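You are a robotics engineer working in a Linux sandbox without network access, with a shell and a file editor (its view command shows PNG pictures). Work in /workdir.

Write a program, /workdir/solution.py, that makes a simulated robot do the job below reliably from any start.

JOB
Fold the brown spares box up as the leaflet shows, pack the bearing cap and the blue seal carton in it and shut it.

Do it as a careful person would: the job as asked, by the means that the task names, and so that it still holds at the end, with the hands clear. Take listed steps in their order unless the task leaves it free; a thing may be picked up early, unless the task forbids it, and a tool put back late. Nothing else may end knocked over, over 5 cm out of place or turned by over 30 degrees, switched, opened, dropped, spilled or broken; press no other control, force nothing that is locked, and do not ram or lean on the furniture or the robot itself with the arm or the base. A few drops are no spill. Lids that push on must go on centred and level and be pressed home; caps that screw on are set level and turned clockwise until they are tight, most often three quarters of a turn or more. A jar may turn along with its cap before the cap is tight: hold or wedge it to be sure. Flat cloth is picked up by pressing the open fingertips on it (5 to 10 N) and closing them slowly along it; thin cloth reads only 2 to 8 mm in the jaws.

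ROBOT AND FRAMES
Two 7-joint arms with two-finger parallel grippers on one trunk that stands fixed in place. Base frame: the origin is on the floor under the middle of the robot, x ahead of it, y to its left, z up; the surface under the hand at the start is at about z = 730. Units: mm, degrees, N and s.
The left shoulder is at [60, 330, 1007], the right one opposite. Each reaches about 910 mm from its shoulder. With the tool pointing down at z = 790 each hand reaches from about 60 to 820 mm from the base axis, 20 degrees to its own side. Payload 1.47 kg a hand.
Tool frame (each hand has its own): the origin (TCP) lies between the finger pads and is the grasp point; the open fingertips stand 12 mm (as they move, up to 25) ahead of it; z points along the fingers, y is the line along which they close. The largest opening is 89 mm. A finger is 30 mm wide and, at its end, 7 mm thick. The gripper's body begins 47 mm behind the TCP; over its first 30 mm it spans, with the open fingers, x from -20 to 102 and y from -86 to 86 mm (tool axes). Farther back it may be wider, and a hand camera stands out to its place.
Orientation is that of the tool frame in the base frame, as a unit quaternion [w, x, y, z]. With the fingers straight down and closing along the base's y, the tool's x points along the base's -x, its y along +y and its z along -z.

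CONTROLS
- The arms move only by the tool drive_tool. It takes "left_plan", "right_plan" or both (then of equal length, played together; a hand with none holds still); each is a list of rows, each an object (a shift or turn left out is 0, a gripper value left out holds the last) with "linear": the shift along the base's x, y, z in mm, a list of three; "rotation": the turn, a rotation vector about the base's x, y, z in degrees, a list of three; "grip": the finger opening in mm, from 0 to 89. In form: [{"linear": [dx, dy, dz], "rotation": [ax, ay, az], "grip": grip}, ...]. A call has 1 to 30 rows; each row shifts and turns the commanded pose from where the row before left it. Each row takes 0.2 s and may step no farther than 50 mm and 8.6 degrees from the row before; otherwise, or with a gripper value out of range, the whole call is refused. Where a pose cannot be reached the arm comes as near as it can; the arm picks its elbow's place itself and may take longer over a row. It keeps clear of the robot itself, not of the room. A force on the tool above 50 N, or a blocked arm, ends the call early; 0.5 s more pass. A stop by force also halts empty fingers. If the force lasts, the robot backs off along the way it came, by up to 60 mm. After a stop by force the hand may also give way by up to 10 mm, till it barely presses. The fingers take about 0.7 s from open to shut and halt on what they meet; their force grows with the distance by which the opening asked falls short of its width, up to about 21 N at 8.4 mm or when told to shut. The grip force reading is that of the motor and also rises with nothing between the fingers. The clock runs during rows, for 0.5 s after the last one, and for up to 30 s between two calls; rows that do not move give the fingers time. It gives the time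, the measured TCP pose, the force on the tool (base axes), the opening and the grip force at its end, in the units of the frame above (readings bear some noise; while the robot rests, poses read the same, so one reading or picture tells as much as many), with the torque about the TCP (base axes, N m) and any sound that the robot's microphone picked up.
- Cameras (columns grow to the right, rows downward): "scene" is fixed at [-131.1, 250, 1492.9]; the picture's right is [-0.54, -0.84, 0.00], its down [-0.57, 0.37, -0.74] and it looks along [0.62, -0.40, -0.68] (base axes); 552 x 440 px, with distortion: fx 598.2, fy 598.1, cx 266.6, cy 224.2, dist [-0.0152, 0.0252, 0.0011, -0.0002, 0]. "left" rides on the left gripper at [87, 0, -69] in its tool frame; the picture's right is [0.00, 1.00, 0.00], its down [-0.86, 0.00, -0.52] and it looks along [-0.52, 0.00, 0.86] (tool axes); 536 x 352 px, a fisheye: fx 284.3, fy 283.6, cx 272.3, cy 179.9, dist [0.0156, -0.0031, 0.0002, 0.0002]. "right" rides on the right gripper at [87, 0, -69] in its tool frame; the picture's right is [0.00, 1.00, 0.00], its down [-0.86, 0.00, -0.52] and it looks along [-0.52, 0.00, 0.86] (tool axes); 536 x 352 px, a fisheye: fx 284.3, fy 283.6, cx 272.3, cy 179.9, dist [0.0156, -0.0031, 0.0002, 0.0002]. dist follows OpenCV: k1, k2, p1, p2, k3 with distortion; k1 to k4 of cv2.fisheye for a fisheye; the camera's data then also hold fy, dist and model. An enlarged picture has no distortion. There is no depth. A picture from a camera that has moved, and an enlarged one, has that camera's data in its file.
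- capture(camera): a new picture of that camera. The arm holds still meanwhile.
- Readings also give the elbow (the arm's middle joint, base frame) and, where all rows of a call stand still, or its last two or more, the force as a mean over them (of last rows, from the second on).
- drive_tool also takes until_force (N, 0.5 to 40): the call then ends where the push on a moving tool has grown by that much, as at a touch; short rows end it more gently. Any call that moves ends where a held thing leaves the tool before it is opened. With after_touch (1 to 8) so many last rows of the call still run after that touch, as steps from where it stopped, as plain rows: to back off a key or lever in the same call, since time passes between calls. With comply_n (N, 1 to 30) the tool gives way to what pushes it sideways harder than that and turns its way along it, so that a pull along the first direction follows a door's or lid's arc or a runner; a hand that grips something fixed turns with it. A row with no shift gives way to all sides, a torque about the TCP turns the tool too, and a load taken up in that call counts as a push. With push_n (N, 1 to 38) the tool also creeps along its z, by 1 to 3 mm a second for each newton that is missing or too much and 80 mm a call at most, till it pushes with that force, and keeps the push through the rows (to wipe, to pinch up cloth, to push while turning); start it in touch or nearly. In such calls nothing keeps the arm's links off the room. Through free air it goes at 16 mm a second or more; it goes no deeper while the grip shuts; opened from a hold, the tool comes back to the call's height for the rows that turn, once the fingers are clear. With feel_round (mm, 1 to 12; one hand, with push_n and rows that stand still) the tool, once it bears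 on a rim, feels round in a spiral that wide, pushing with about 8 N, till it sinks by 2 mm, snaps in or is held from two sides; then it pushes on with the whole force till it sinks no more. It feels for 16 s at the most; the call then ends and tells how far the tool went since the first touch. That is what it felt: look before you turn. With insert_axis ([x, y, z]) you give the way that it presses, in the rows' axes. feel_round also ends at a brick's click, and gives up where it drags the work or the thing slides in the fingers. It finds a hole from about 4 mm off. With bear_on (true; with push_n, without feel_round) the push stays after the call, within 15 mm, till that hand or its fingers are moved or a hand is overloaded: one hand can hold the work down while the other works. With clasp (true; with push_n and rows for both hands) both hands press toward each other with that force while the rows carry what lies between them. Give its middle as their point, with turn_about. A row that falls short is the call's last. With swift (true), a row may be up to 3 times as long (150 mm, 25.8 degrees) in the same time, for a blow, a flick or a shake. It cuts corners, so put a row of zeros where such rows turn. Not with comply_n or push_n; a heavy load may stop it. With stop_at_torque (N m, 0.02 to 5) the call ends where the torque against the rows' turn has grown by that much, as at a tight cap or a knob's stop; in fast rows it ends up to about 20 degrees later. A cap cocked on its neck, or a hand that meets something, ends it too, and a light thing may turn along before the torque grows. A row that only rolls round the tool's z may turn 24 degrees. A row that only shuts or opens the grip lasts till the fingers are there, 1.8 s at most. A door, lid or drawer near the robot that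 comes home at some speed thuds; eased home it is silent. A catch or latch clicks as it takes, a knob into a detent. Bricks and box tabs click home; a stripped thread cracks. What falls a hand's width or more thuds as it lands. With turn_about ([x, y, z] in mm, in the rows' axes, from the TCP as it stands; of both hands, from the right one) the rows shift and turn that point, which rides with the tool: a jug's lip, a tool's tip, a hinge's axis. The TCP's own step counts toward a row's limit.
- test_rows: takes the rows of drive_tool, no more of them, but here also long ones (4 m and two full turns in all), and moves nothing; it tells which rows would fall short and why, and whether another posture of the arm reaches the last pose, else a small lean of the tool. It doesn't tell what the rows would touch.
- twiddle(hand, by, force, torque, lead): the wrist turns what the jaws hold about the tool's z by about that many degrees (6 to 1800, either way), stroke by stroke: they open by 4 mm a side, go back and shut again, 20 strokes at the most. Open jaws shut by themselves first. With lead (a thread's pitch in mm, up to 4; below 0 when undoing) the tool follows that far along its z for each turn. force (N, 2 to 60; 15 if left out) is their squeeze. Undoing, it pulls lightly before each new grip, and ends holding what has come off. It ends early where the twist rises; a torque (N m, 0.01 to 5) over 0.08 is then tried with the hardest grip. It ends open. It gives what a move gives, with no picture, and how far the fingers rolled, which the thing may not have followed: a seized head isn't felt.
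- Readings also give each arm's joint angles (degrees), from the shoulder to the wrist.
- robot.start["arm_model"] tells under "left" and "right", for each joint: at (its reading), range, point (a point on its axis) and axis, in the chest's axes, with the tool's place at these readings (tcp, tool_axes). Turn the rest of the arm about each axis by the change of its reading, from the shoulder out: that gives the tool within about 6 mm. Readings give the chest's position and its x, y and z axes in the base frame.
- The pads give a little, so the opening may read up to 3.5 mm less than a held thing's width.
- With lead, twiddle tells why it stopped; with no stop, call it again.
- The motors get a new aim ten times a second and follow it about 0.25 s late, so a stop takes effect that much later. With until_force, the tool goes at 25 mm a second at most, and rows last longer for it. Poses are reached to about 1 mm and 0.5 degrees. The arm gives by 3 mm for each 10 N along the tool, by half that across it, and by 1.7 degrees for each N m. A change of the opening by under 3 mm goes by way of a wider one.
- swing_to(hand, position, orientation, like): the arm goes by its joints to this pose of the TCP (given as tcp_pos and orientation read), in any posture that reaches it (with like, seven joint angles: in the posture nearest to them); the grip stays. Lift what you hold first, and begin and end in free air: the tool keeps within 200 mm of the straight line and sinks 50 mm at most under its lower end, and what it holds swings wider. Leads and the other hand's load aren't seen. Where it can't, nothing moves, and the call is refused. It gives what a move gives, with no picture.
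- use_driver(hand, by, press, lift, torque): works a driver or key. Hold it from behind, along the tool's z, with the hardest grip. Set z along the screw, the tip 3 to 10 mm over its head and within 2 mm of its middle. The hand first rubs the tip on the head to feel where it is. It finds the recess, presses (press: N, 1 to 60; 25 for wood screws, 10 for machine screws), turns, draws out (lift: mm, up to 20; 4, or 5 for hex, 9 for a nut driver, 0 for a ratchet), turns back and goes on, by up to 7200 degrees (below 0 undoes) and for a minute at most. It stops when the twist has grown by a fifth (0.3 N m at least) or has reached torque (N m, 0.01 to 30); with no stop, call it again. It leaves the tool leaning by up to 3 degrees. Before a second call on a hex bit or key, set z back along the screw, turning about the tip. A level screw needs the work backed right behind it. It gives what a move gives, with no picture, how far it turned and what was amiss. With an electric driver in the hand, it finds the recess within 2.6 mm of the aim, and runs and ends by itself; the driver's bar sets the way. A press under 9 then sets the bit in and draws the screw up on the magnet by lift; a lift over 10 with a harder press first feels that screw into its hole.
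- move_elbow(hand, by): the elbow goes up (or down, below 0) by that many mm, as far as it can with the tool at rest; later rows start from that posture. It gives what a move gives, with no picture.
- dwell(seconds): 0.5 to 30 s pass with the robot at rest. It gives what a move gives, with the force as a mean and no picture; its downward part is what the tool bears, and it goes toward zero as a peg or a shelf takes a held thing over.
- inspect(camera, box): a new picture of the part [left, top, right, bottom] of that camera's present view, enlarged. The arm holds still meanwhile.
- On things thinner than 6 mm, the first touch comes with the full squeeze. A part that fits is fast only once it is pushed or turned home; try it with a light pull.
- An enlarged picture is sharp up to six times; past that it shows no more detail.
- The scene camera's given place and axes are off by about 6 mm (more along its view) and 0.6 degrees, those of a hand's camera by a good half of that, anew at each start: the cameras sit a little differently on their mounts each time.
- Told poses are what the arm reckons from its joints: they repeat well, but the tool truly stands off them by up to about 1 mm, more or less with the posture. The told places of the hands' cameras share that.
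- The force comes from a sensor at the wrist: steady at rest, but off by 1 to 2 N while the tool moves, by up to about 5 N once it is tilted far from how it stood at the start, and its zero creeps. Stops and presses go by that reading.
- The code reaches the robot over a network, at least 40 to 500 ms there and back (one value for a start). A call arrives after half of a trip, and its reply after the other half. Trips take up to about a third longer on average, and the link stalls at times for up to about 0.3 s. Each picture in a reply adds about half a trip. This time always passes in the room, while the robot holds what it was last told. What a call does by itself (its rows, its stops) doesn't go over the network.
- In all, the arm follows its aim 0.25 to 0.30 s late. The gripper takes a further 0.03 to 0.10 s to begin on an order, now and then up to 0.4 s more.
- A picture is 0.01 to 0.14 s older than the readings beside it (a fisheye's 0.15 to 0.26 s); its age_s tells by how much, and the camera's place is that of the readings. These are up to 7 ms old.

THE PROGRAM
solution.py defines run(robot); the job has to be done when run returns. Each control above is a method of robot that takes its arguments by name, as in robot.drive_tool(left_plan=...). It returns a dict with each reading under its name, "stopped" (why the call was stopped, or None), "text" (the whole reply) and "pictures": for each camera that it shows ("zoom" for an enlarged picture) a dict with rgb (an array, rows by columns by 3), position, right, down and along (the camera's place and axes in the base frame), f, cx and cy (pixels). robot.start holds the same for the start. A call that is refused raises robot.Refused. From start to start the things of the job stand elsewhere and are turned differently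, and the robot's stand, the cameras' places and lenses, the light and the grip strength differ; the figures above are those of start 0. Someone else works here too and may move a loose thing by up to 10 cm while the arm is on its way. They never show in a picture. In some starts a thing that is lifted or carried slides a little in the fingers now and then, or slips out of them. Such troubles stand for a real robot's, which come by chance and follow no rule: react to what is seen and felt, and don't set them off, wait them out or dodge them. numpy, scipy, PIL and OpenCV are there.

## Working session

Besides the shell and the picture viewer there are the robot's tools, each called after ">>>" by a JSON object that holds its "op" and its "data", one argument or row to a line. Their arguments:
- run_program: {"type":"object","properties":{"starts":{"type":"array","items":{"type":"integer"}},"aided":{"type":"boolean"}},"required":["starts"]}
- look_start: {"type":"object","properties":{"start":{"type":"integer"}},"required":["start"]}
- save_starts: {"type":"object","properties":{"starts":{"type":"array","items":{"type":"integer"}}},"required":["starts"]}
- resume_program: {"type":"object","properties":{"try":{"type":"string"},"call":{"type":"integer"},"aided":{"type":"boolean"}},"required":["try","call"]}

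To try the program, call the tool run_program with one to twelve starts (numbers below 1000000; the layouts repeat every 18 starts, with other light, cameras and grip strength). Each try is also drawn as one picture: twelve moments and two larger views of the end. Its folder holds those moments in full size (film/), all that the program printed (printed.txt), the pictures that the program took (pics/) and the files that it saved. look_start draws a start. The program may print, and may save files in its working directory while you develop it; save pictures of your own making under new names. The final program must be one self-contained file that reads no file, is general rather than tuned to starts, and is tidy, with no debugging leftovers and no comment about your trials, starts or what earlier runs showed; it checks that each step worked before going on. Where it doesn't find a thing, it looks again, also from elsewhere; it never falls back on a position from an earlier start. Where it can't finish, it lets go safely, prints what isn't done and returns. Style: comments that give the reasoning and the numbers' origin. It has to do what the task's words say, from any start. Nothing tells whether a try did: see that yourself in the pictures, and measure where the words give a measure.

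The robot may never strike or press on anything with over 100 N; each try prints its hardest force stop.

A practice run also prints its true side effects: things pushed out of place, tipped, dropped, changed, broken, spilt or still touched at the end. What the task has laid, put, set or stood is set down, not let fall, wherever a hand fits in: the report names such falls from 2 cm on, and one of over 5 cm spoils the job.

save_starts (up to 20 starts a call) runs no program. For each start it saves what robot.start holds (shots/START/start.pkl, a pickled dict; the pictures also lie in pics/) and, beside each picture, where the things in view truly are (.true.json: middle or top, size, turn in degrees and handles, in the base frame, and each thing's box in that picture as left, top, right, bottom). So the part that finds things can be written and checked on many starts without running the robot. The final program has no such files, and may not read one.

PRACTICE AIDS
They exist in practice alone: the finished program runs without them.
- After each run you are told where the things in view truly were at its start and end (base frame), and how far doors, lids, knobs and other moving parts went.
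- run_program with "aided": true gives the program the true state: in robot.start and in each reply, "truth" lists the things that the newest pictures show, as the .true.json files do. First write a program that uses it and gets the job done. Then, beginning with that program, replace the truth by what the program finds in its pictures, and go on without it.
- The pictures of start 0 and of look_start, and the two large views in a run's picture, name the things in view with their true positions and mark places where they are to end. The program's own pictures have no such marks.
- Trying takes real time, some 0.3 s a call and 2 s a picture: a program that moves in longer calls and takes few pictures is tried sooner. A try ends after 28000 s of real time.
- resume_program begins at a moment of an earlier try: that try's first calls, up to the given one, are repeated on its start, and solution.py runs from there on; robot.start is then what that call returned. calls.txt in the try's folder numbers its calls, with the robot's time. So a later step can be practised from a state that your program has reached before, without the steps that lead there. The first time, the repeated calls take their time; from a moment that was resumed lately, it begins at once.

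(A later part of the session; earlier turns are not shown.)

```bash
cd /workdir && cat build.sh && wc -l src/*.py && cat src/e_job.py
```

```text
#!/bin/bash
# usage: build.sh            -> final program;  build.sh "dict(truebox=1)" -> with the dev hook
cd /workdir
cat src/a_base.py src/b_vision.py src/c_plan.py src/d_arm.py src/e_job.py > solution.py
if [ -n "$1" ]; then sed "s|dict(CONFIG)|$1|" dev/hook.py >> solution.py; fi
python3 -m py_compile solution.py && wc -l solution.py
  109 src/a_base.py
  299 src/b_vision.py
  231 src/c_plan.py
  179 src/d_arm.py
  587 src/e_job.py
 1405 total
# ---------------------------------------------------------------------------------------------
# The job
# ---------------------------------------------------------------------------------------------
def looking_down(frame, x, y, height, grip, lean=CAMERA_TILT):
    """Waypoint that puts a hand's camera above this place; at the full lean it looks straight down."""
    return frame.pose([x, y, height], tool(0, lean, 180), CAMERA_AT, grip)


BENDS = {'side': (155, 7), 'flap': (145, 0.5), 'wing': (164, 2), 'press': (70, 53)}


class Job:
    def __init__(self, robot):
        readings = dict(robot.start)
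        self.left, self.right = Hand(robot, 'left', readings), Hand(robot, 'right', readings)
        self.hands = {'left': self.left, 'right': self.right}
        self.box = self.planner = self.held = None
        self.items, self.folded, self.packed = {}, [], []
        self.wall_curled = False

    # ----- finding things ---------------------------------------------------------------------
    def survey(self):
        """Find the blank, calibrate both cameras on its creases and map the bench."""
        for hand in sorted(self.hands.values(), key=lambda hand: abs(hand.aim[0][1])):
            hand.swing(looking_down(WORLD, 560, 220 * hand.sign, 470, 89))
        lines = box_lines([])
        for _ in range(3):
            high = {name: [] for name in self.hands}
            # What the open fingers hide in the first picture shows in the second.
            for x, grip in ((560, 89), (440, 0)):
                for name, hand in self.hands.items():
                    hand.hover(looking_down(WORLD, x, 220 * hand.sign, 470, grip))
                    high[name].append(hand.look())
            self.box = max((search_box(views, lines, Frame(520, -150, 0), 330, np.arange(-70, 71, 1.5)) for views in high.values()), key=lambda found: found[0])[1]
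            views = {name: [] for name in self.hands}
            # Seen from two sides, an offset of the camera parts from an offset of the blank.
            for hand, other in ((self.left, self.right), (self.right, self.left)):
                self.stand_by(other)
                y = 30 if hand is self.left else -120
                for place, azimuth in (((-50, y), 0), ((0, y + 70 * hand.sign), 90 * hand.sign)):
                    hand.hover(self.box.pose([*place, 170], tool(azimuth), TIPS, 0))
                    views[hand.name].append(hand.look())
            fits = [fit_box(view, self.box, lines) for seen in views.values() for view in seen]
            if all(agree.min() >= 4 for _, agree in fits):
                break
            self.stand_by(self.right)
        else:
            raise Trouble('the blank was not found')
        self.box, mounts = calibrate({name: views[name] + high[name] for name in views}, self.box, lines)
        for name, hand in self.hands.items():
            hand.mount = mounts[name]
            for view in high[name]:
                view.mount = mounts[name]
        high = high['left'] + high['right']
        for name in ITEMS:
            found = find_item(high, name)
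            if found:
                self.items[name] = found
        self.planner = Planner(Bench(high, self.items.values()), self.items)

    def stand_by(self, hand, box=None):
        """Up and off to the hand's own end of the box."""
        hand.rise(130)
        y = 230 if hand is self.left else -340
        hand.hover((box or self.box).pose([0, y, 230], tool(70 * hand.sign), TIPS, 0))
        if not hand.in_posture():
            hand.swing((*hand.aim, 0))

    def locate(self, hand):
        """Correct the box's pose by a look from beside the holding hand."""
        y = 110 if hand is self.left else -340 if self.held == 'lid' else -150
        lines = box_lines(self.folded)
        hand.rise(110)
        if not hand.in_posture():
            self.stand_by(hand)
        for z in (150, 260, 200):
            hand.hover(self.box.pose([0, y, z], tool(80 * hand.sign), TIPS, 0))
            view = hand.look()
            box, agree = fit_box(view, self.box, lines)
            if agree.min() < 3 or agree.sum() < 12:         # someone may have moved it
                box, agree = fit_box(view, search_box([view], lines, self.box, 140, self.box.yaw + np.arange(-40, 41, 2))[1], lines)
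            if agree.min() >= 3 and agree.sum() >= 12:
                self.box = box
                return view
        raise Trouble('the box was lost from sight')

    def find(self, name):
        """Look for an item with the left hand: where it last was, then round the box."""
        places = [self.box.child(x, y) for x, y in ((60, 150), (0, 300), (200, 50), (0, -50))]
        if name in self.items:
            places.insert(0, self.items[name])
        self.left.rise(130)
        for place in places:
            # Near the shoulder the hand stays more upright and the camera looks back from farther out.
            x, y, _ = place.origin - SHOULDER['left']
            lean = np.interp(np.hypot(x, y), [300, 550], [5, CAMERA_TILT])
            outward = Frame(place.x, place.y, np.degrees(np.arctan2(y, x)))
            self.left.swing(looking_down(outward, 330 * np.tan(np.radians(24 - lean)), 0, 330, 89, lean))
            found = find_item([self.left.look()], name)
            if found:
                self.items[name] = found
                return found
        raise Trouble(f'the {name} was not found')

    # ----- getting ready for a step -----------------------------------------------------------
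    def let_go(self):
        for hand in self.hands.values():
            if hand.bearing:
                hand.rise(110)
        self.held = None

    def hold(self, name):
        if self.held != name:
            self.let_go()
            hand, place, _, force = HOLDS[name]
            self.stand_by(self.left if hand == 'right' else self.right)
            hand = self.hands[hand]
            hand.rise(110)
            if not hand.in_posture():
                self.stand_by(hand)
            above, near = (self.box.pose([*place, z], holding_tool(name), HEEL, 0) for z in (110, 10))
            hand.hover(above)
            hand.move([above, near], step=25)
            hand.bear_down(force)
            self.held = name

    def slide_box(self, steps):
        """Pinch a standing side and slide the box to where the next steps are within reach."""
        sides = [s for s in (1, -1) if ('side', s) in self.folded]
        side = max(sides, key=lambda s: self.planner.suits(self.box, ('handle', s)))
        goal = self.planner.better_place(self.box, self.folded, steps, side)
        if goal is None or self.planner.suits(goal, steps[0]) < self.planner.suits(self.box, steps[0]) + 5:
            return
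        self.let_go()
        self.stand_by(self.left, max(self.box, goal, key=lambda frame: frame.y))
        self.locate(self.right)
        start, hand = np.array(list(self.box)), self.right

        def handle(t, z, grip):
            return Frame(*(start + t * (np.array(list(goal)) - start))).pose([103 * side, -20, z], tool(-90), TIPS, grip)

        hand.move([handle(0, 110, 44), handle(0, 20, 44)], step=30)
        if not 1 < hand.grip(0) < 8:
            raise Trouble('the side is not between the fingers')
        hand.move([handle(t, 20, 0) for t in np.linspace(0.1, 1, 10)], step=15)
        self.box = goal
        hand.grip(44)
        hand.rise(110)

    def make_ready(self, steps):
        """Bring the box within reach, hold it down and see where it then lies."""
        name = hold_for(steps[0])
        holder, place, _, _ = HOLDS[name]
        worker = self.left if holder == 'right' else self.right
        for _ in range(3):
            if self.folded and self.planner.suits(self.box, steps[0]) < 0:
                self.slide_box(steps)
            self.hold(name)
            self.locate(worker)
            if np.hypot(*(self.hands[holder].at(self.box, HEEL)[:2] - place)) < 16:
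                return worker
            self.let_go()
        raise Trouble('the box does not stay where it is seen')

    # ----- folding ----------------------------------------------------------------------------
    def scoop(self, panel, radius, attempt, chain=False):
        """Get a flat panel's edge onto the outer finger's pad and raise it by 40 degrees.

        The finger is too thick to go under the card.  So one corner of the pad is pressed against
        the edge and lifts it by friction, while the hand rolls till the other corner is back on
        the bench; a small twist then brings that corner under the edge.  Returns the hand's pose
        as a function of the panel's angle."""
        hand, frame, edge = self.hands[panel.hand], panel.frame(self.box), -panel.length
        first, second = panel.corner(-PAD_HALF), panel.corner(PAD_HALF)
        square, rolled = panel.rotation(5, 3.2, 4.5), panel.rotation(-13, 6.2, 4.5)
        level = second - [0, 0, (rolled @ (second - first))[2] / rolled[2, 2]]      # as high as `first`
        y0 = panel.along - PAD_HALF * panel.camera
        y1 = y0 + (rolled @ (level - first))[1]

        def at(x, z):
            return frame.pose([x, y0, z], square, first, SCOOP_OPENING)

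        def load():
            return (hand.force() - free) @ frame.axes

        def swept(angle, opening=SCOOP_OPENING):
            # The squeeze fades as the panel comes to lie on the pad; past upright the tip takes over.
            bite = (np.interp(angle, [10, 25, 50], [squeeze, squeeze + 4, 18]) if chain
                    else np.interp(angle, [20, 35, 60], [squeeze, squeeze * 0.7, 2]))
            over, early = np.interp(angle, [85, 110], [0, 1]), np.interp(angle, [25, 60], [1, 0])
            r = radius - bite - 5 * over
            p = [met + radius - r * cosd(angle) - 1.5 * over * sind(angle), y1,
                 bench + r * sind(angle) + sag * np.interp(angle, [20, 50], [1, 0]) + 1.5 * over * (1 - cosd(angle))]
            lean = np.interp(angle, [8, 20, 60, 90], [10, SCOOP_LEAN, SCOOP_LEAN, 0])
            spot = level + over * (second - level) + panel.corner(PAD_HALF, opening) - second
            return frame.pose(p, panel.rotation(-13 * early, lean, -4.5 * early), spot, opening)

        hand.swing(at(edge + 9, 110))
        # A failed try may leave the panel half raised, so every other try just reaches under its edge.
        x = edge - 10 if attempt % 2 else edge + 9
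        if hand.move([at(x, 110), at(x, 9)], step=30, **({'until_force': 6} if attempt else {})):
            raise Trouble('the panel is in the way of the fingers')
        free = hand.force()
        if attempt % 2:
            met, squeeze, bench, sag = edge, 6, 0, 0
            hand.move([at(x, 4)] + [swept(a) for a in (np.degrees(7 / radius), 15, 20, 30, 40)], step=5, spin=4)
            return swept, load
        if not hand.touch([0, 0, -10], 2):
            raise Trouble('the panel is not under the finger')
        top = hand.at(frame, first)[2]
        for _ in range(5):
            hand.move([at(edge - 6, top + 4), at(edge - 6, top + 1)])
            # Where the edge overhangs the bench there is nothing to touch.
            bench = hand.at(frame, first)[2] if hand.touch([0, 0, -4.5], 2) else top - 2.5
            if bench > top - 1.3:                   # still on the card
                edge -= 4
                continue
            # Half a millimetre higher the corner rides over the edge, so it slides pressed on the bench.
            hand.move([at(edge - 6, bench - 1), at(edge + 7, bench - 1)], step=3)
            aim = edge + 7 + (8 + load()[0]) / 1.2          # for 8 N, at the finger's 1.2 N/mm
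            hand.move([at(aim, bench - 1)])
            met = hand.at(frame, first + [0, panel.corner(0, hand.opening())[1] - first[1], 0])[0] - 1
            squeeze = aim - met
            # The arm bends under that load and moves the corner up or down: aim off by as much.
            sag = bench - 1 + load()[2] / 3 - hand.at(frame, first)[2]
            roll = [(7.5, y0, rolled, first), (7.5, y0, panel.rotation(-13, 6.2, 0), first),
                    (7.5, y1, panel.rotation(-13, 6.2, -4.5), level), (12, y1, panel.rotation(-13, 10.2, -4.5), level)]
            way = [frame.pose([met + squeeze + z * z / 2 / radius, y, bench + z + sag], rotation, spot)
                   for z, y, rotation, spot in roll]
            way += [swept(a) for a in [np.degrees(19 / radius)] + [15, 20] * chain + [30, 40]]
            hand.move(way, step=2.5, spin=4)
            if np.hypot(load()[0], load()[2]) > 2:  # the crease pushes back with 3 to 7 N
                return swept, load
            hand.move([at(edge - 6, 30)])
        raise Trouble('the panel did not come up')

    def fold_panel(self, step, attempt, furthest, seconds):
        """A crease keeps only about 0.6 of its bend, so the panel goes over well past upright."""
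        panel = PANELS[step]
        hand, aim = self.hands[panel.hand], furthest + 4
        swept, load = self.scoop(panel, panel.length, attempt)
        hand.move([swept(a, np.interp(a, [50, 120], [SCOOP_OPENING, 25])) for a in np.linspace(48, aim, 17)])
        for _ in range(4):                          # the arm gives under the load: make that up
            hand.wait(1)
            x, _, z = hand.at(panel.frame(self.box), panel.corner(0, hand.opening()))
            short = furthest - np.degrees(np.arctan2(z - PIVOT_Z - CARD / 2, -x))
            if short < 2:
                break
            if short > 25:
                raise Trouble('the arm could not follow the panel')
            aim += short
            hand.move([swept(aim, 25)])
        hand.wait(seconds)
        if np.hypot(load()[0], load()[2]) < 1.5:
            raise Trouble('the panel slid off the finger')
        # The jaws open on the way back, or the inner finger would pull the panel out again.
        hand.move([swept(a, np.interp(a, [70, 120], [42, 25])) for a in np.linspace(aim, 62, 10)[1:]])
        hand.rise(110)

    def fold_ears(self, hand, end):
        """Sweep both ears of one end inward with the shut fingers, 36 mm from their creases."""
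        rotation = tool(EAR_CAMERA * end)
        axes = rotation[:2, :2]
        for side in (-1, 1):
            def at(angle, gap=0, z=14):
                along = np.array([-side * sind(angle), end * cosd(angle)])
                out = np.array([side * cosd(angle), end * sind(angle)])
                corner = axes @ (np.clip(2.5 * out @ axes, -1, 1) * [16, 13])      # half the shut fingers' section
< truncated lines 282-310 >
...s about upright, 130 mm from the middle."""
        self.scoop(PANELS['front'], FRONT_EDGE - WALL_Y, attempt, chain=True)
        up = [self.pad(1, *arc(WALL_Y, PIVOT_Z, 91, a), lean, opening) for a, lean, opening in zip(
            np.linspace(50, 93, 7), np.maximum(np.linspace(20, -4, 7), 0), np.linspace(75, 34, 7))]
        over = [self.pad(1, *arc(92, RIM_Z, 40, a), 0, 30) for a in (114, 126, 138, 150, 162)]
        self.left.move(up, step=15)
        self.left.move(over, step=15)
        self.left.move((up + over)[-2:1:-1] + [self.pad(1, 152, 120, 20, 60)], step=25)

    def lay_inner_wall(self):
        """Shut fingers lay the inner wall over the ears.  Then they rub outward along it, which
        draws the wall upright and brings them to a known place on it.  True if they bear on it."""
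        hand, way = self.left, []
        for wall, bend, lean in ((50, 35, 18), (60, 44, 14), (68, 54, 10), (75, 66, 6), (80, 78, 3)):
            # The inner wall's outer face, 36 mm from the fold, at these angles of wall and fold.
            y, z = arc(*arc(*arc(WALL_Y, PIVOT_Z, ROLL_Y - WALL_Y, wall), 36, wall + bend), CARD / 2, wall + bend - 90)
            way.append(self.pad(-1, y + 6, z, lean, 0))
        hand.move([self.pad(1, 158, 120, 20, 0), self.pad(-1, 158, 74, 20, 0)], step=25)
        free = hand.force()
        hand.move(way, step=15)
        hand.move([self.pad(-1, *BENDS['press'], 0, 0)], step=4)
        hand.wait(1)
        hand.move([self.pad(-1, 44, 46, 0, 0)], step=8)
        load = (hand.force() - free)[2]             # the creases push back with 8 N
        hand.move([self.pad(-1, 43, 62, 0, 0)], step=8)
        return load > 3

    def roll_front_wall(self, attempt):
        """Raise the front wall, roll its inner half over the ears and squeeze its tabs home."""
        hand, pad = self.left, self.pad
        if hand.clicks >= 2:                        # both tabs went home before a try was broken off
            return
        self.right_sides()
        if not self.wall_curled:
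            self.curl_front_wall(attempt)
        self.wall_curled = self.lay_inner_wall()
        if not self.wall_curled:
            raise Trouble('the inner wall is not under the fingers')
        # The inner finger stays on it while the outer one opens over the rim and backs the wall.
        hand.move([pad(-1, 43, 62, 0, opening) for opening in range(6, 67, 6)]
                  + [pad(-1, 43, 61, 24, opening) for opening in (66, 59, 52)], step=15)
        way = []
        for angle, lean in ((180, 22), (192, 18), (202, 16), (213, 12), (225, 8)):
            y, z = arc(80, 53, 38, angle)
            way.append(pad(-1, y, z, lean, (90.5 - y) / cosd(lean)))
        hand.move(way[:3], step=15)
        hand.move(way[3:] + [pad(-1, 58, 23, 4, 32), pad(1, 89, 20, 0, 30)], step=15)
        # The tabs scrape over the floor, so they are pushed low down, and by the arm too if they stick.
        hand.move([pad(1, 89, 7, 0, opening) for opening in (34, 26, 20, 14, 8)])
        for lift in (0, 1, 2, 3):
            hand.move([pad(1, 85 + 2.5 * lift, 7 + 1.5 * lift, 0, 0)])
            if hand.grip(0) < 10.5:                 # the rolled wall is three cards thick
                break
        hand.move([pad(1, 95, 9, 0, 26), pad(1, 95, 70, 0, 26)])
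        # A press on the wall's top clicks the tabs into their slots, which lie 57 mm to either side.
        for x, force in ((0, 15), (57, 20), (-57, 20), (0, 28)):
            hand.move([self.box.pose([x, 77, 70], tool(0), TIPS, 0), self.box.pose([x, 77, 62], tool(0), TIPS, 0)])
            stands = hand.touch([0, 0, -14], force) and abs(hand.at(self.box)[2] - RIM_Z) < 3
            hand.wait(1)
            hand.rise(70)
            if hand.clicks >= 2 or not stands:
                break
        hand.rise(110)
        if not (stands or hand.clicks >= 2):
            raise Trouble('the front wall is not locked')

    def lid_pusher(self, angle, radius):
        """Shut fingers behind the lid, on a circle about the back wall's lower crease."""
        lean = np.interp(angle, [10, 50, 90], [35, 30, 10])
        return self.box.pose([0, *arc(-WALL_Y, PIVOT_Z, radius, 180 - angle)], tool(0, lean, -90), TIPS, 0)

    def lid_closer(self, angle, radius):
        """Shut fingers on the lid, while it stands open by this angle on the upright back wall."""
        y, z = arc(-WALL_Y, 52.4, radius, angle)
        return self.box.pose([0, y - 2.5 * sind(angle), z + 2.5 * cosd(angle)], tool(0, 10, -90), TIPS, 0)

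    def raise_lid(self):
        """Lift the lid by its flap so that it stays off the bench, then bend both creases from behind."""
        hand = self.right

        def by_flap(angle, grip, up=14):
            y, z = arc(-WALL_Y, PIVOT_Z, -FLAP_Y - WALL_Y, 180 - angle)
            return self.box.pose([0, y + up * sind(angle), z + up * cosd(angle)], tool(0, 0.75 * angle, 90), TIPS, grip)

        hand.hover(by_flap(0, 80, 100))
        hand.move([by_flap(0, 80, 100), by_flap(0, 80)], step=30)
        if not 1 < hand.grip(0) < 8:
            raise Trouble('the flap is not between the fingers')
        hand.move([by_flap(a, 0) for a in [*np.linspace(4, 52, 10), *np.linspace(45, 22, 4)]])
        hand.grip(70)
        hand.shift(self.box.axes @ [0, 10, 70])
        hand.move([self.box.pose([0, y, z], tool(0, lean, -90), TIPS, 0)
                   for y, z, lean in ((-345, 170, 20), (-345, 8, 35), (-293, 8, 35))], step=30)
        hand.move([self.lid_pusher(a, 200) for a in np.linspace(5, 50, 9)]
                  + [self.lid_pusher(a, 190) for a in np.linspace(56, 86, 6)]
                  + [self.lid_closer(a, 135) for a in np.linspace(90, 55, 6)])
        hand.move([self.lid_closer(a, 135) for a in np.linspace(65, 105, 5)]
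                  + [self.lid_pusher(a, 190) for a in np.linspace(72, 40, 6)])
        hand.move([self.box.pose([0, -310, 140], tool(0, 20, -90), TIPS, 0)])
        hand.rise(230)

    def fold(self, step, worker, attempt):
        kind, sign = split(step)
        if kind == 'ears':
            self.fold_ears(worker, sign)
        elif kind == 'front':
            self.roll_front_wall(attempt)
        elif kind == 'back':
            self.raise_lid()
        else:
            self.fold_panel(step, attempt, *BENDS[kind])

    # ----- packing ----------------------------------------------------------------------------
    def finger_room(self, name, azimuth):
        """mm to spare round the open fingers.  At the height of the walls they are 15 mm wider."""
        reach = ITEMS[name][1] / 2 + 18
        corners = self.items[name].child(0, 0, azimuth).point([[x, y, 0] for x in (-PAD_HALF, PAD_HALF) for y in (-reach, reach)])
        walls = [np.abs((np.abs(self.box.local(p)[:2]) - [SIDE_X, EAR_Y]).max()) - 15 for p in corners]
        return min(*walls, *self.planner.room(corners, but=name))

    def best_grasp(self, name):
        """The tool's rotation at the item, and the item's place in the box: as upright as reach allows."""
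        item, options = self.items[name], []
        for azimuth in range(0, 360, 180 if name == 'bearing cap' else 90):
            place = self.box.child(*PLACES[name], PLACE_AZIMUTH - azimuth)
            cramped = max(5 - self.finger_room(name, azimuth), 0)
            for lean in range(-24, 25, 6):          # along the pads, which then still lie flat on the item
                for tilt in (-10, -5, 0, 5, 10):
                    rotation = tool(azimuth, lean, azimuth) @ turn([tilt, 0, 0])
                    poses = [frame.pose([0, 0, z], rotation, TIPS)[:2] for frame in (item, place) for z in (8, 80)]
                    short = max(3 - min(reach_margin('left', *pose) for pose in poses), 0)
                    cost = abs(lean) + 3 * abs(tilt) + abs(wrist_roll('left', *poses[0])) / 30
                    options.append((cost + 5 * (short + cramped), rotation, place))
        return min(options, key=lambda option: option[0])[1:]

    def in_box(self, name):
        """Whether the item lies on the floor of the box, clear of where the wings and the flap go."""
        length, width, _ = ITEMS[name]
        corners = self.box.local(self.items[name].point([[x * length / 2, y * width / 2, 0] for x in (-1, 1) for y in (-1, 1)]))
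        return bool((np.abs(corners[:, :2]) < [88, 68]).all())

    def set_down(self):
        """Lower the carried item till it stands, and tell how high the tips then are.  A jerk of
        the arm can read as a touch, so a touch high up must come twice."""
        hand = self.left
        for _ in range(4):
            before = hand.at(WORLD)[2]
            hand.touch([0, 0, 3 - before], 3)
            height = hand.at(WORLD)[2]
            if height < 13 or before - height < 2:
                break
        return height

    def pack(self, name):
        hand, width = self.left, ITEMS[name][1]
        for _ in range(4):                          # until it lies still under the hand
            item = self.find(name)
            rotation, place = self.best_grasp(name)
            hand.swing(item.pose([0, 0, 140], rotation, TIPS, 89))
            hand.move([item.pose([0, 0, 85], rotation, TIPS)])
            # This slanting view is only good to 6 mm, but it tells if the item has been moved.
            seen = find_item([hand.look()], name, near=item)
            if seen and np.linalg.norm(seen.origin - item.origin) < 12:
                break
        low = 6 + np.abs(rotation[2, :2]) @ [PAD_HALF, width / 2 + 14]     # keeps a leaning tip off the bench
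        clear = low + RIM_Z + 12
        hand.move([item.pose([0, 0, clear], rotation, TIPS, width + 24)])
        if hand.move([item.pose([0, 0, low], rotation, TIPS)], step=5, until_force=6):
            raise Trouble(f'the fingers met something on their way down to the {name}')
        if abs(hand.grip(0) - width) > 7:
            raise Trouble(f'the {name} is not between the fingers')
        hand.carrying = True
        hand.move([item.pose([0, 0, clear], rotation, TIPS)], step=20)
        hand.hover(place.pose([0, 0, clear], rotation, TIPS))
        hand.move([place.pose([0, 0, clear], rotation, TIPS)])
        # An item that has slid in the fingers hangs up to 18 mm lower; the rim is 54 mm up.
        if self.set_down() > low + 30:
            hand.rise(clear + 15)
            hand.hover(item.pose([0, 0, clear + 15], rotation, TIPS))
            raise Trouble(f'the {name} came down on the rim')
        if abs(hand.opening() - width) > 7:
            raise Slipped(f'the {name} slipped out of the fingers')
        hand.carrying = False
        hand.grip(width + 16)
        self.items[name] = place

    def pack_all(self):
        self.let_go()
        self.stand_by(self.right)
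        for name in ITEMS:
            for tries_left in (4, 3, 2, 1, 0):
                self.locate(self.left)
                try:
                    self.pack(name)
                except Trouble as trouble:
                    print('Trying again:', trouble)
                    self.get_clear()
                    if tries_left:                  # even what fell into the box is set down properly
                        continue
                self.find(name)
                if self.in_box(name):
                    self.packed.append(name)
                    break
            else:
                raise Trouble(f'the {name} is not in the box')

    # ----- shutting ---------------------------------------------------------------------------
    def shut_lid(self):
        """The left fingers hold the box by its front wall while the lid comes over, then tuck the
        flap in.  The wings' slanted edges lead themselves in."""
        left, right = self.left, self.right
        self.locate(left)

        def tucker(y, z):
            return self.box.pose([0, y, z], tool(90, 20, 90), [-PAD_HALF, 0, 25], 0)

        def closing(*angles):
            return [self.lid_closer(a, np.interp(a, [42, 90], [110, 135])) for a in angles]

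        left.move([tucker(74, 110), tucker(74, 66)], step=25)
        left.bear_down(12)
        right.hover(self.box.pose([0, -310, 230], tool(0, 20, -90), TIPS, 0))
        right.move([self.box.pose([0, -310, 100], tool(0, 30, -90), TIPS, 0)]
                   + [self.lid_pusher(a, 190) for a in np.linspace(25, 86, 10)])
        right.move(closing(80, 70, 60, 54))
        right.move(closing(48, 42))
        left.rise(68)
        left.move([tucker(110, 68)])
        right.move(closing(35, 30, 25, 19))
        left.move([tucker(70, 68)], step=8)
        right.move(closing(16, 12))
        left.move([tucker(100, 68)], step=8)
        self.stand_by(left)
        right.move(closing(9, 6, 3))
        right.move(closing(-4), step=2, until_force=4)
        right.wait(3)
        right.move(closing(2, 5, 10, 20))
        self.stand_by(right)
        left.hover(self.box.pose([0, 110, 150], tool(80), TIPS, 0))
        left.look()
        left.swing(looking_down(self.box.child(0, 40, -45), 0, 0, 300, 89))
        left.look()
        self.stand_by(left)

    # ----- all of it --------------------------------------------------------------------------
    def get_clear(self):
        """Open whatever pinches, set nothing down from a height, and lift both hands."""
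        for hand in self.hands.values():
            if not hand.bearing:
                hand.aim = hand.pose()
                if 1 < hand.opening() < 60:
                    if hand.carrying:
                        self.set_down()
                    hand.carrying = False
                    hand.grip(hand.opening() + 16)
            hand.carrying = False
        for hand in sorted(self.hands.values(), key=lambda hand: hand.bearing):
            hand.rise(130)
        self.held = None

    def do_all(self):
        self.survey()
        first = max((1, -1), key=lambda s: self.planner.suits(self.box, ('side', s)))
        steps = [('side', first), ('side', -first), ('ears', -1), ('ears', 1), 'front',
                 'flap', ('wing', 1), ('wing', -1), 'back']
        while steps := [step for step in steps if step not in self.folded]:
            for attempt in range(6):
                try:
                    self.fold(steps[0], self.make_ready(steps), attempt)
                    break
                except Trouble as trouble:
                    if attempt == 5:
                        raise
                    print('Trying again:', trouble)
                    self.get_clear()
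            self.folded.append(steps[0])
        self.pack_all()
        self.shut_lid()


def run(robot):
    job = Job(robot)
    try:
        job.do_all()
        print('The box is folded, packed and shut.')
    except (Trouble, robot.Refused) as trouble:
        print(f'Not finished: {trouble}.  Folded: {job.folded}; packed: {job.packed}; the lid is not shut.')
        try:
            job.get_clear()
        except (Trouble, robot.Refused) as trouble:
            print(f'The hands are not clear: {trouble}.')
```

```bash
cd /workdir && cat src/a_base.py src/d_arm.py
```

```text
"""Fold a die-cut mailer box, pack a bearing cap and a seal carton in it and shut it."""
import re

import cv2
import numpy as np
from scipy import ndimage
from scipy.optimize import least_squares
from scipy.spatial.transform import Rotation

# ---------------------------------------------------------------------------------------------
# Dimensions (mm).  Box frame: origin on the bench under the middle of the base panel, +y toward
# the front wall (the robot's left), +x toward the far side.  The blank's figures are measured
# from rectified top views of it, the gripper's from pictures of the fingers.
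# ---------------------------------------------------------------------------------------------
BENCH_Z = 730.0
CARD = 3.0
PIVOT_Z = 1.5                   # creases turn about the middle of the card
SIDE_X, SIDE_EDGE = 101.5, 153.0
EAR_Y, EAR_END = 83.2, 142.0
WALL_Y = 86.6                   # front wall at +, back wall at -
ROLL_Y, INNER_Y, FRONT_EDGE = 137.8, 144.4, 194.8
LID_Y, FLAP_Y, FLAP_EDGE = -137.5, -300.6, -345.0
WING_X, WING_EDGE = 97.0, 141.5
RIM_Z = 54.0

SHOULDER = {'left': np.array([60., 330., 1007.]), 'right': np.array([60., -330., 1007.])}
CAMERA_AT = np.array([87., 0., -69.])       # in the tool frame
CAMERA_TILT = 31.2                          # between the camera's axis and the tool's
PAD_HALF = 15.0                             # half the width of a finger
WRIST_BACK, WRIST_OFFSET = 247.0, 76.0      # TCP to the wrist's level, and that level to its centre
ELBOW_OUT = 35.0                            # more than the hand ever leans outward in a stroke


def tip_z(opening):
    """How far the fingertips stand ahead of the TCP at this opening."""
    return float(np.interp(opening, [0, 15, 30, 45, 60, 75, 89], [25, 25.4, 25, 23.7, 21.3, 17.5, 12]))


class Trouble(Exception):
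    """A step has not worked and cannot be put right."""


# ---------------------------------------------------------------------------------------------
# Geometry
# ---------------------------------------------------------------------------------------------
def cosd(a):
    return np.cos(np.radians(a))


def sind(a):
    return np.sin(np.radians(a))


def wrap(a):
    return (a + 180) % 360 - 180


def turn(vector):
    """Rotation matrix of a rotation vector in degrees."""
    return Rotation.from_rotvec(np.radians(vector)).as_matrix()


def turn_vector(matrix):
    return np.degrees(Rotation.from_matrix(matrix).as_rotvec())


def about_z(angle):
    return turn([0, 0, angle])


def tool(camera, lean=0, toward=0):
    """Fingers down, the camera on the side of azimuth `camera`, the wrist leaning `toward`."""
    return turn([-lean * sind(toward), lean * cosd(toward), 0]) @ about_z(camera) @ np.diag([1., -1., -1.])


def arc(y, z, radius, angle):
    """Point on a circle about a crease that runs along x."""
    return y + radius * cosd(angle), z + radius * sind(angle)


class Frame:
    """A frame that lies on the bench."""

    def __init__(self, x, y, yaw):
        self.x, self.y, self.yaw = float(x), float(y), float(yaw)
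        self.origin = np.array([x, y, BENCH_Z], float)
        self.axes = about_z(yaw)

    def __iter__(self):
        return iter((self.x, self.y, self.yaw))

    def point(self, p):
        return self.origin + np.asarray(p, float) @ self.axes.T

    def local(self, p):
        return (np.asarray(p, float) - self.origin) @ self.axes

    def child(self, x, y, yaw=0):
        return Frame(*self.point([x, y, 0])[:2], self.yaw + yaw)

    def pose(self, p, rotation, spot, grip=None):
        """Waypoint that puts `spot` (tool frame) at p, with p and rotation given in this frame."""
        r = self.axes @ rotation
        return self.point(p) - r @ np.asarray(spot, float), r, grip


WORLD = Frame(0, 0, 0)


# ---------------------------------------------------------------------------------------------
# Moving
# ---------------------------------------------------------------------------------------------
class Slipped(Trouble):
    """The carried item has left the fingers."""


class Hand:
    """One arm.  Rows are steps from the commanded pose, so that pose is kept here as `aim`."""

    def __init__(self, robot, name, readings):
        self.robot, self.name = robot, name
        self.readings = readings                    # the newest reply; both hands share it
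        self.sign = 1 if name == 'left' else -1
        self.model = readings['arm_model'][name]
        self.mount = np.zeros(6)
        self.aim = self.pose()
        self.carrying = self.bearing = False
        self.clicks = 0

    def call(self, control, **arguments):
        reply = getattr(self.robot, control)(**arguments)
        self.readings.update(reply)
        self.clicks += str(reply.get('heard')).count('click')
        return reply

    def pose(self):
        w, x, y, z = self.readings[self.name + '_orientation']
        return np.array(self.readings[self.name + '_tcp_pos'], float), Rotation.from_quat([x, y, z, w]).as_matrix()

    def force(self):
        return np.array(self.readings[self.name + '_force'], float)

    def opening(self):
        return self.readings[self.name + '_gripper_width']

    def at(self, frame, spot=TIPS):
        """Where a spot of the tool is, in that frame."""
        tcp, rotation = self.pose()
        return frame.local(tcp + rotation @ spot)

    def move(self, waypoints, step=40, spin=8, **options):
        """Drive through waypoints (TCP, rotation, grip).  True if `until_force` ended the way."""
        goals, rows, (p, r) = [], [], self.aim
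        for tcp, rotation, grip in waypoints:
            shift, twist = tcp - p, turn_vector(rotation @ r.T)
            n = max(1, int(np.ceil(max(np.linalg.norm(shift) / step, np.linalg.norm(twist) / spin))))
            row = {'linear': (shift / n).tolist(), 'rotation': (twist / n).tolist()}
            rows += [row if grip is None else {**row, 'grip': float(grip)}] * n
            goals += [(p + shift * k / n, turn(twist * k / n) @ r, grip) for k in range(1, n + 1)]
            p, r = tcp, rotation
        for first in range(0, len(rows), 30):
            why = self.call('drive_tool', **{self.name + '_plan': rows[first:first + 30]}, **options)['stopped']
            if why:
                self.aim = self.pose()
                if 'as was asked' in why:
                    return True
                if 'left the tool' not in why:
                    raise Trouble(f'the {self.name} arm was {why}')
                if self.carrying:
                    raise Slipped('an item slipped out of the fingers')
                # Card that slides off between the pads also counts as a loss: go on from that row.
                row = re.search(r'row (\d+)', why)
                return self.move(goals[first + (int(row[1]) - 1 if row else 0):], step, spin, **options)
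        self.aim = p, r
        return False

    def shift(self, vector, grip=None, **options):
        return self.move([(self.aim[0] + vector, self.aim[1], grip)], **options)

    def touch(self, vector, force):
        """Feel along the vector; rows of 2 mm keep the overshoot under 1 mm."""
        return self.shift(vector, step=2, until_force=force)

    def grip(self, opening):
        self.shift(np.zeros(3), opening)
        return self.opening()

    def wait(self, seconds):
        """Gives the mean force over that time."""
        self.call('dwell', seconds=seconds)
        return self.force()

    def links(self, joints):
        """Elbow, TCP and the tool's rotation at these joint angles, by the arm model."""
        model, p, r, points = self.model, SHOULDER[self.name] * [0, 0, 1], np.eye(3), []
        for axis, point, angle in zip(np.array(model['axis']), np.array(model['point']), joints - model['at']):
            points.append(p + r @ point)
            r = r @ turn(axis * angle)
            p = points[-1] - r @ point
        return points[3], p + r @ model['tcp'], r @ np.array(model['tool_axes']).T

    def posture(self, tcp, rotation):
        """Joint angles for a pose, the elbow swung outward.  Under an upright elbow the wrist flips
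        when the hand leans back near the body, and it then stands in the other arm's way."""
        wrist = tcp - WRIST_BACK * rotation[:, 2] - SHOULDER[self.name]
        azimuth = np.degrees(np.arctan2(wrist[1], wrist[0]))
        outward = self.sign * np.array([-sind(azimuth), cosd(azimuth), 0])
        up = self.sign * np.cross(wrist / np.linalg.norm(wrist), outward)

        def errors(joints):
            elbow, p, r = self.links(joints)
            elbow = elbow - SHOULDER[self.name]
            swivel = np.degrees(np.arctan2(elbow @ outward, elbow @ up))
            return np.r_[p - tcp, 4 * turn_vector(r @ rotation.T), 0.2 * (swivel - ELBOW_OUT)]

        low, high = (np.array(self.model['range']) + [10, -10]).T
        low[1] = 5                  # below 0 lies the same posture with the first joint half a turn on, near its stop
        guess = [-self.sign * azimuth - 60, 35, 60, 110, -35, 60, self.sign * wrist_roll(self.name, tcp, rotation)]
        return least_squares(errors, np.clip(guess, low + 1, high - 1), bounds=(low, high)).x

    def in_posture(self):
        return np.abs(self.posture(*self.pose()) - self.readings[self.name + '_joint angles']).max() < 35

    def within_reach(self, tcp, rotation):
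        """That pose, or the nearest that the arm reaches with ease."""
        roll = wrist_roll(self.name, tcp, rotation)
        rotation = about_z(np.clip(roll, -145, 145) - roll) @ rotation
        away = (tcp - SHOULDER[self.name]) * [1, 1, 0]
        places = [tcp + d * away / np.linalg.norm(away) for d in sorted(range(-300, 301, 10), key=abs)]
        return next((p for p in places if reach_margin(self.name, p, rotation) > 5), tcp), rotation

    def swing(self, waypoint):
        """Go to a pose in free air by the joints, into that posture."""
        tcp, rotation = self.within_reach(*waypoint[:2])
        x, y, z, w = Rotation.from_matrix(rotation).as_quat().tolist()
        try:
            why = self.call('swing_to', hand=self.name, position=tcp.tolist(), orientation=[w, x, y, z],
                            like=self.posture(tcp, rotation).tolist())['stopped']
        except self.robot.Refused:
            return self.hover(waypoint)
        self.aim = self.pose()
        if why:
            raise Trouble(f'the {self.name} arm was {why}')
        if waypoint[2] is not None and abs(self.opening() - waypoint[2]) > 3:
            self.grip(waypoint[2])

    def hover(self, waypoint):
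        """Go to a pose in free air on a straight line."""
        (tcp, rotation), grip = self.within_reach(*waypoint[:2]), waypoint[2]
        # Turning in two halves keeps the last joint away from its stop, which lies behind the wrist.
        here, facing = self.aim
        swing = wrist_roll(self.name, tcp, rotation) - wrist_roll(self.name, here, facing)
        half = [((here + tcp) / 2, about_z(swing / 2) @ facing, grip)] if abs(swing) > 120 else []
        self.move(half + [(tcp, rotation, grip)])

    def bear_down(self, force):
        """Touch down and go on pressing.  The arm flexes sideways under the load and would shove
        the card, so that push is driven out at the tips' stiffness of 1.5 N/mm."""
        free, slide = self.force(), np.zeros(3)
        if not self.touch([0, 0, -14], 3):
            raise Trouble('there is nothing under the holding hand')
        self.bearing = True
        for _ in range(4):
            rows = [{'linear': slide.tolist()}] + [{'linear': [0, 0, 0]}] * 5
            self.call('drive_tool', **{self.name + '_plan': rows}, push_n=force, insert_axis=[0, 0, -1], bear_on=True)
            load = self.force() - free
            if abs(load[2] - force) < 3 and np.hypot(*load[:2]) < 2:
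                break
            slide = load * [1, 1, 0] / 1.5
        if load[2] < force / 2:
            raise Trouble('the holding hand does not press')

    def rise(self, height):
        """Straight up until the tips are this high.  After a push the commanded pose lies below the
        measured one, so it is taken anew once the hand is free."""
        if self.bearing:
            self.aim, self.bearing = self.pose(), False
            self.shift([0, 0, 22], step=7)
            self.aim = self.pose()
        missing = height - self.at(WORLD)[2]
        if missing > 2:
            self.shift([0, 0, missing])

    def look(self):
        self.wait(0.5)                              # a fisheye picture is up to 0.26 s old
        return View(self.call('capture', camera=self.name)['pictures'][self.name], self.mount)
```

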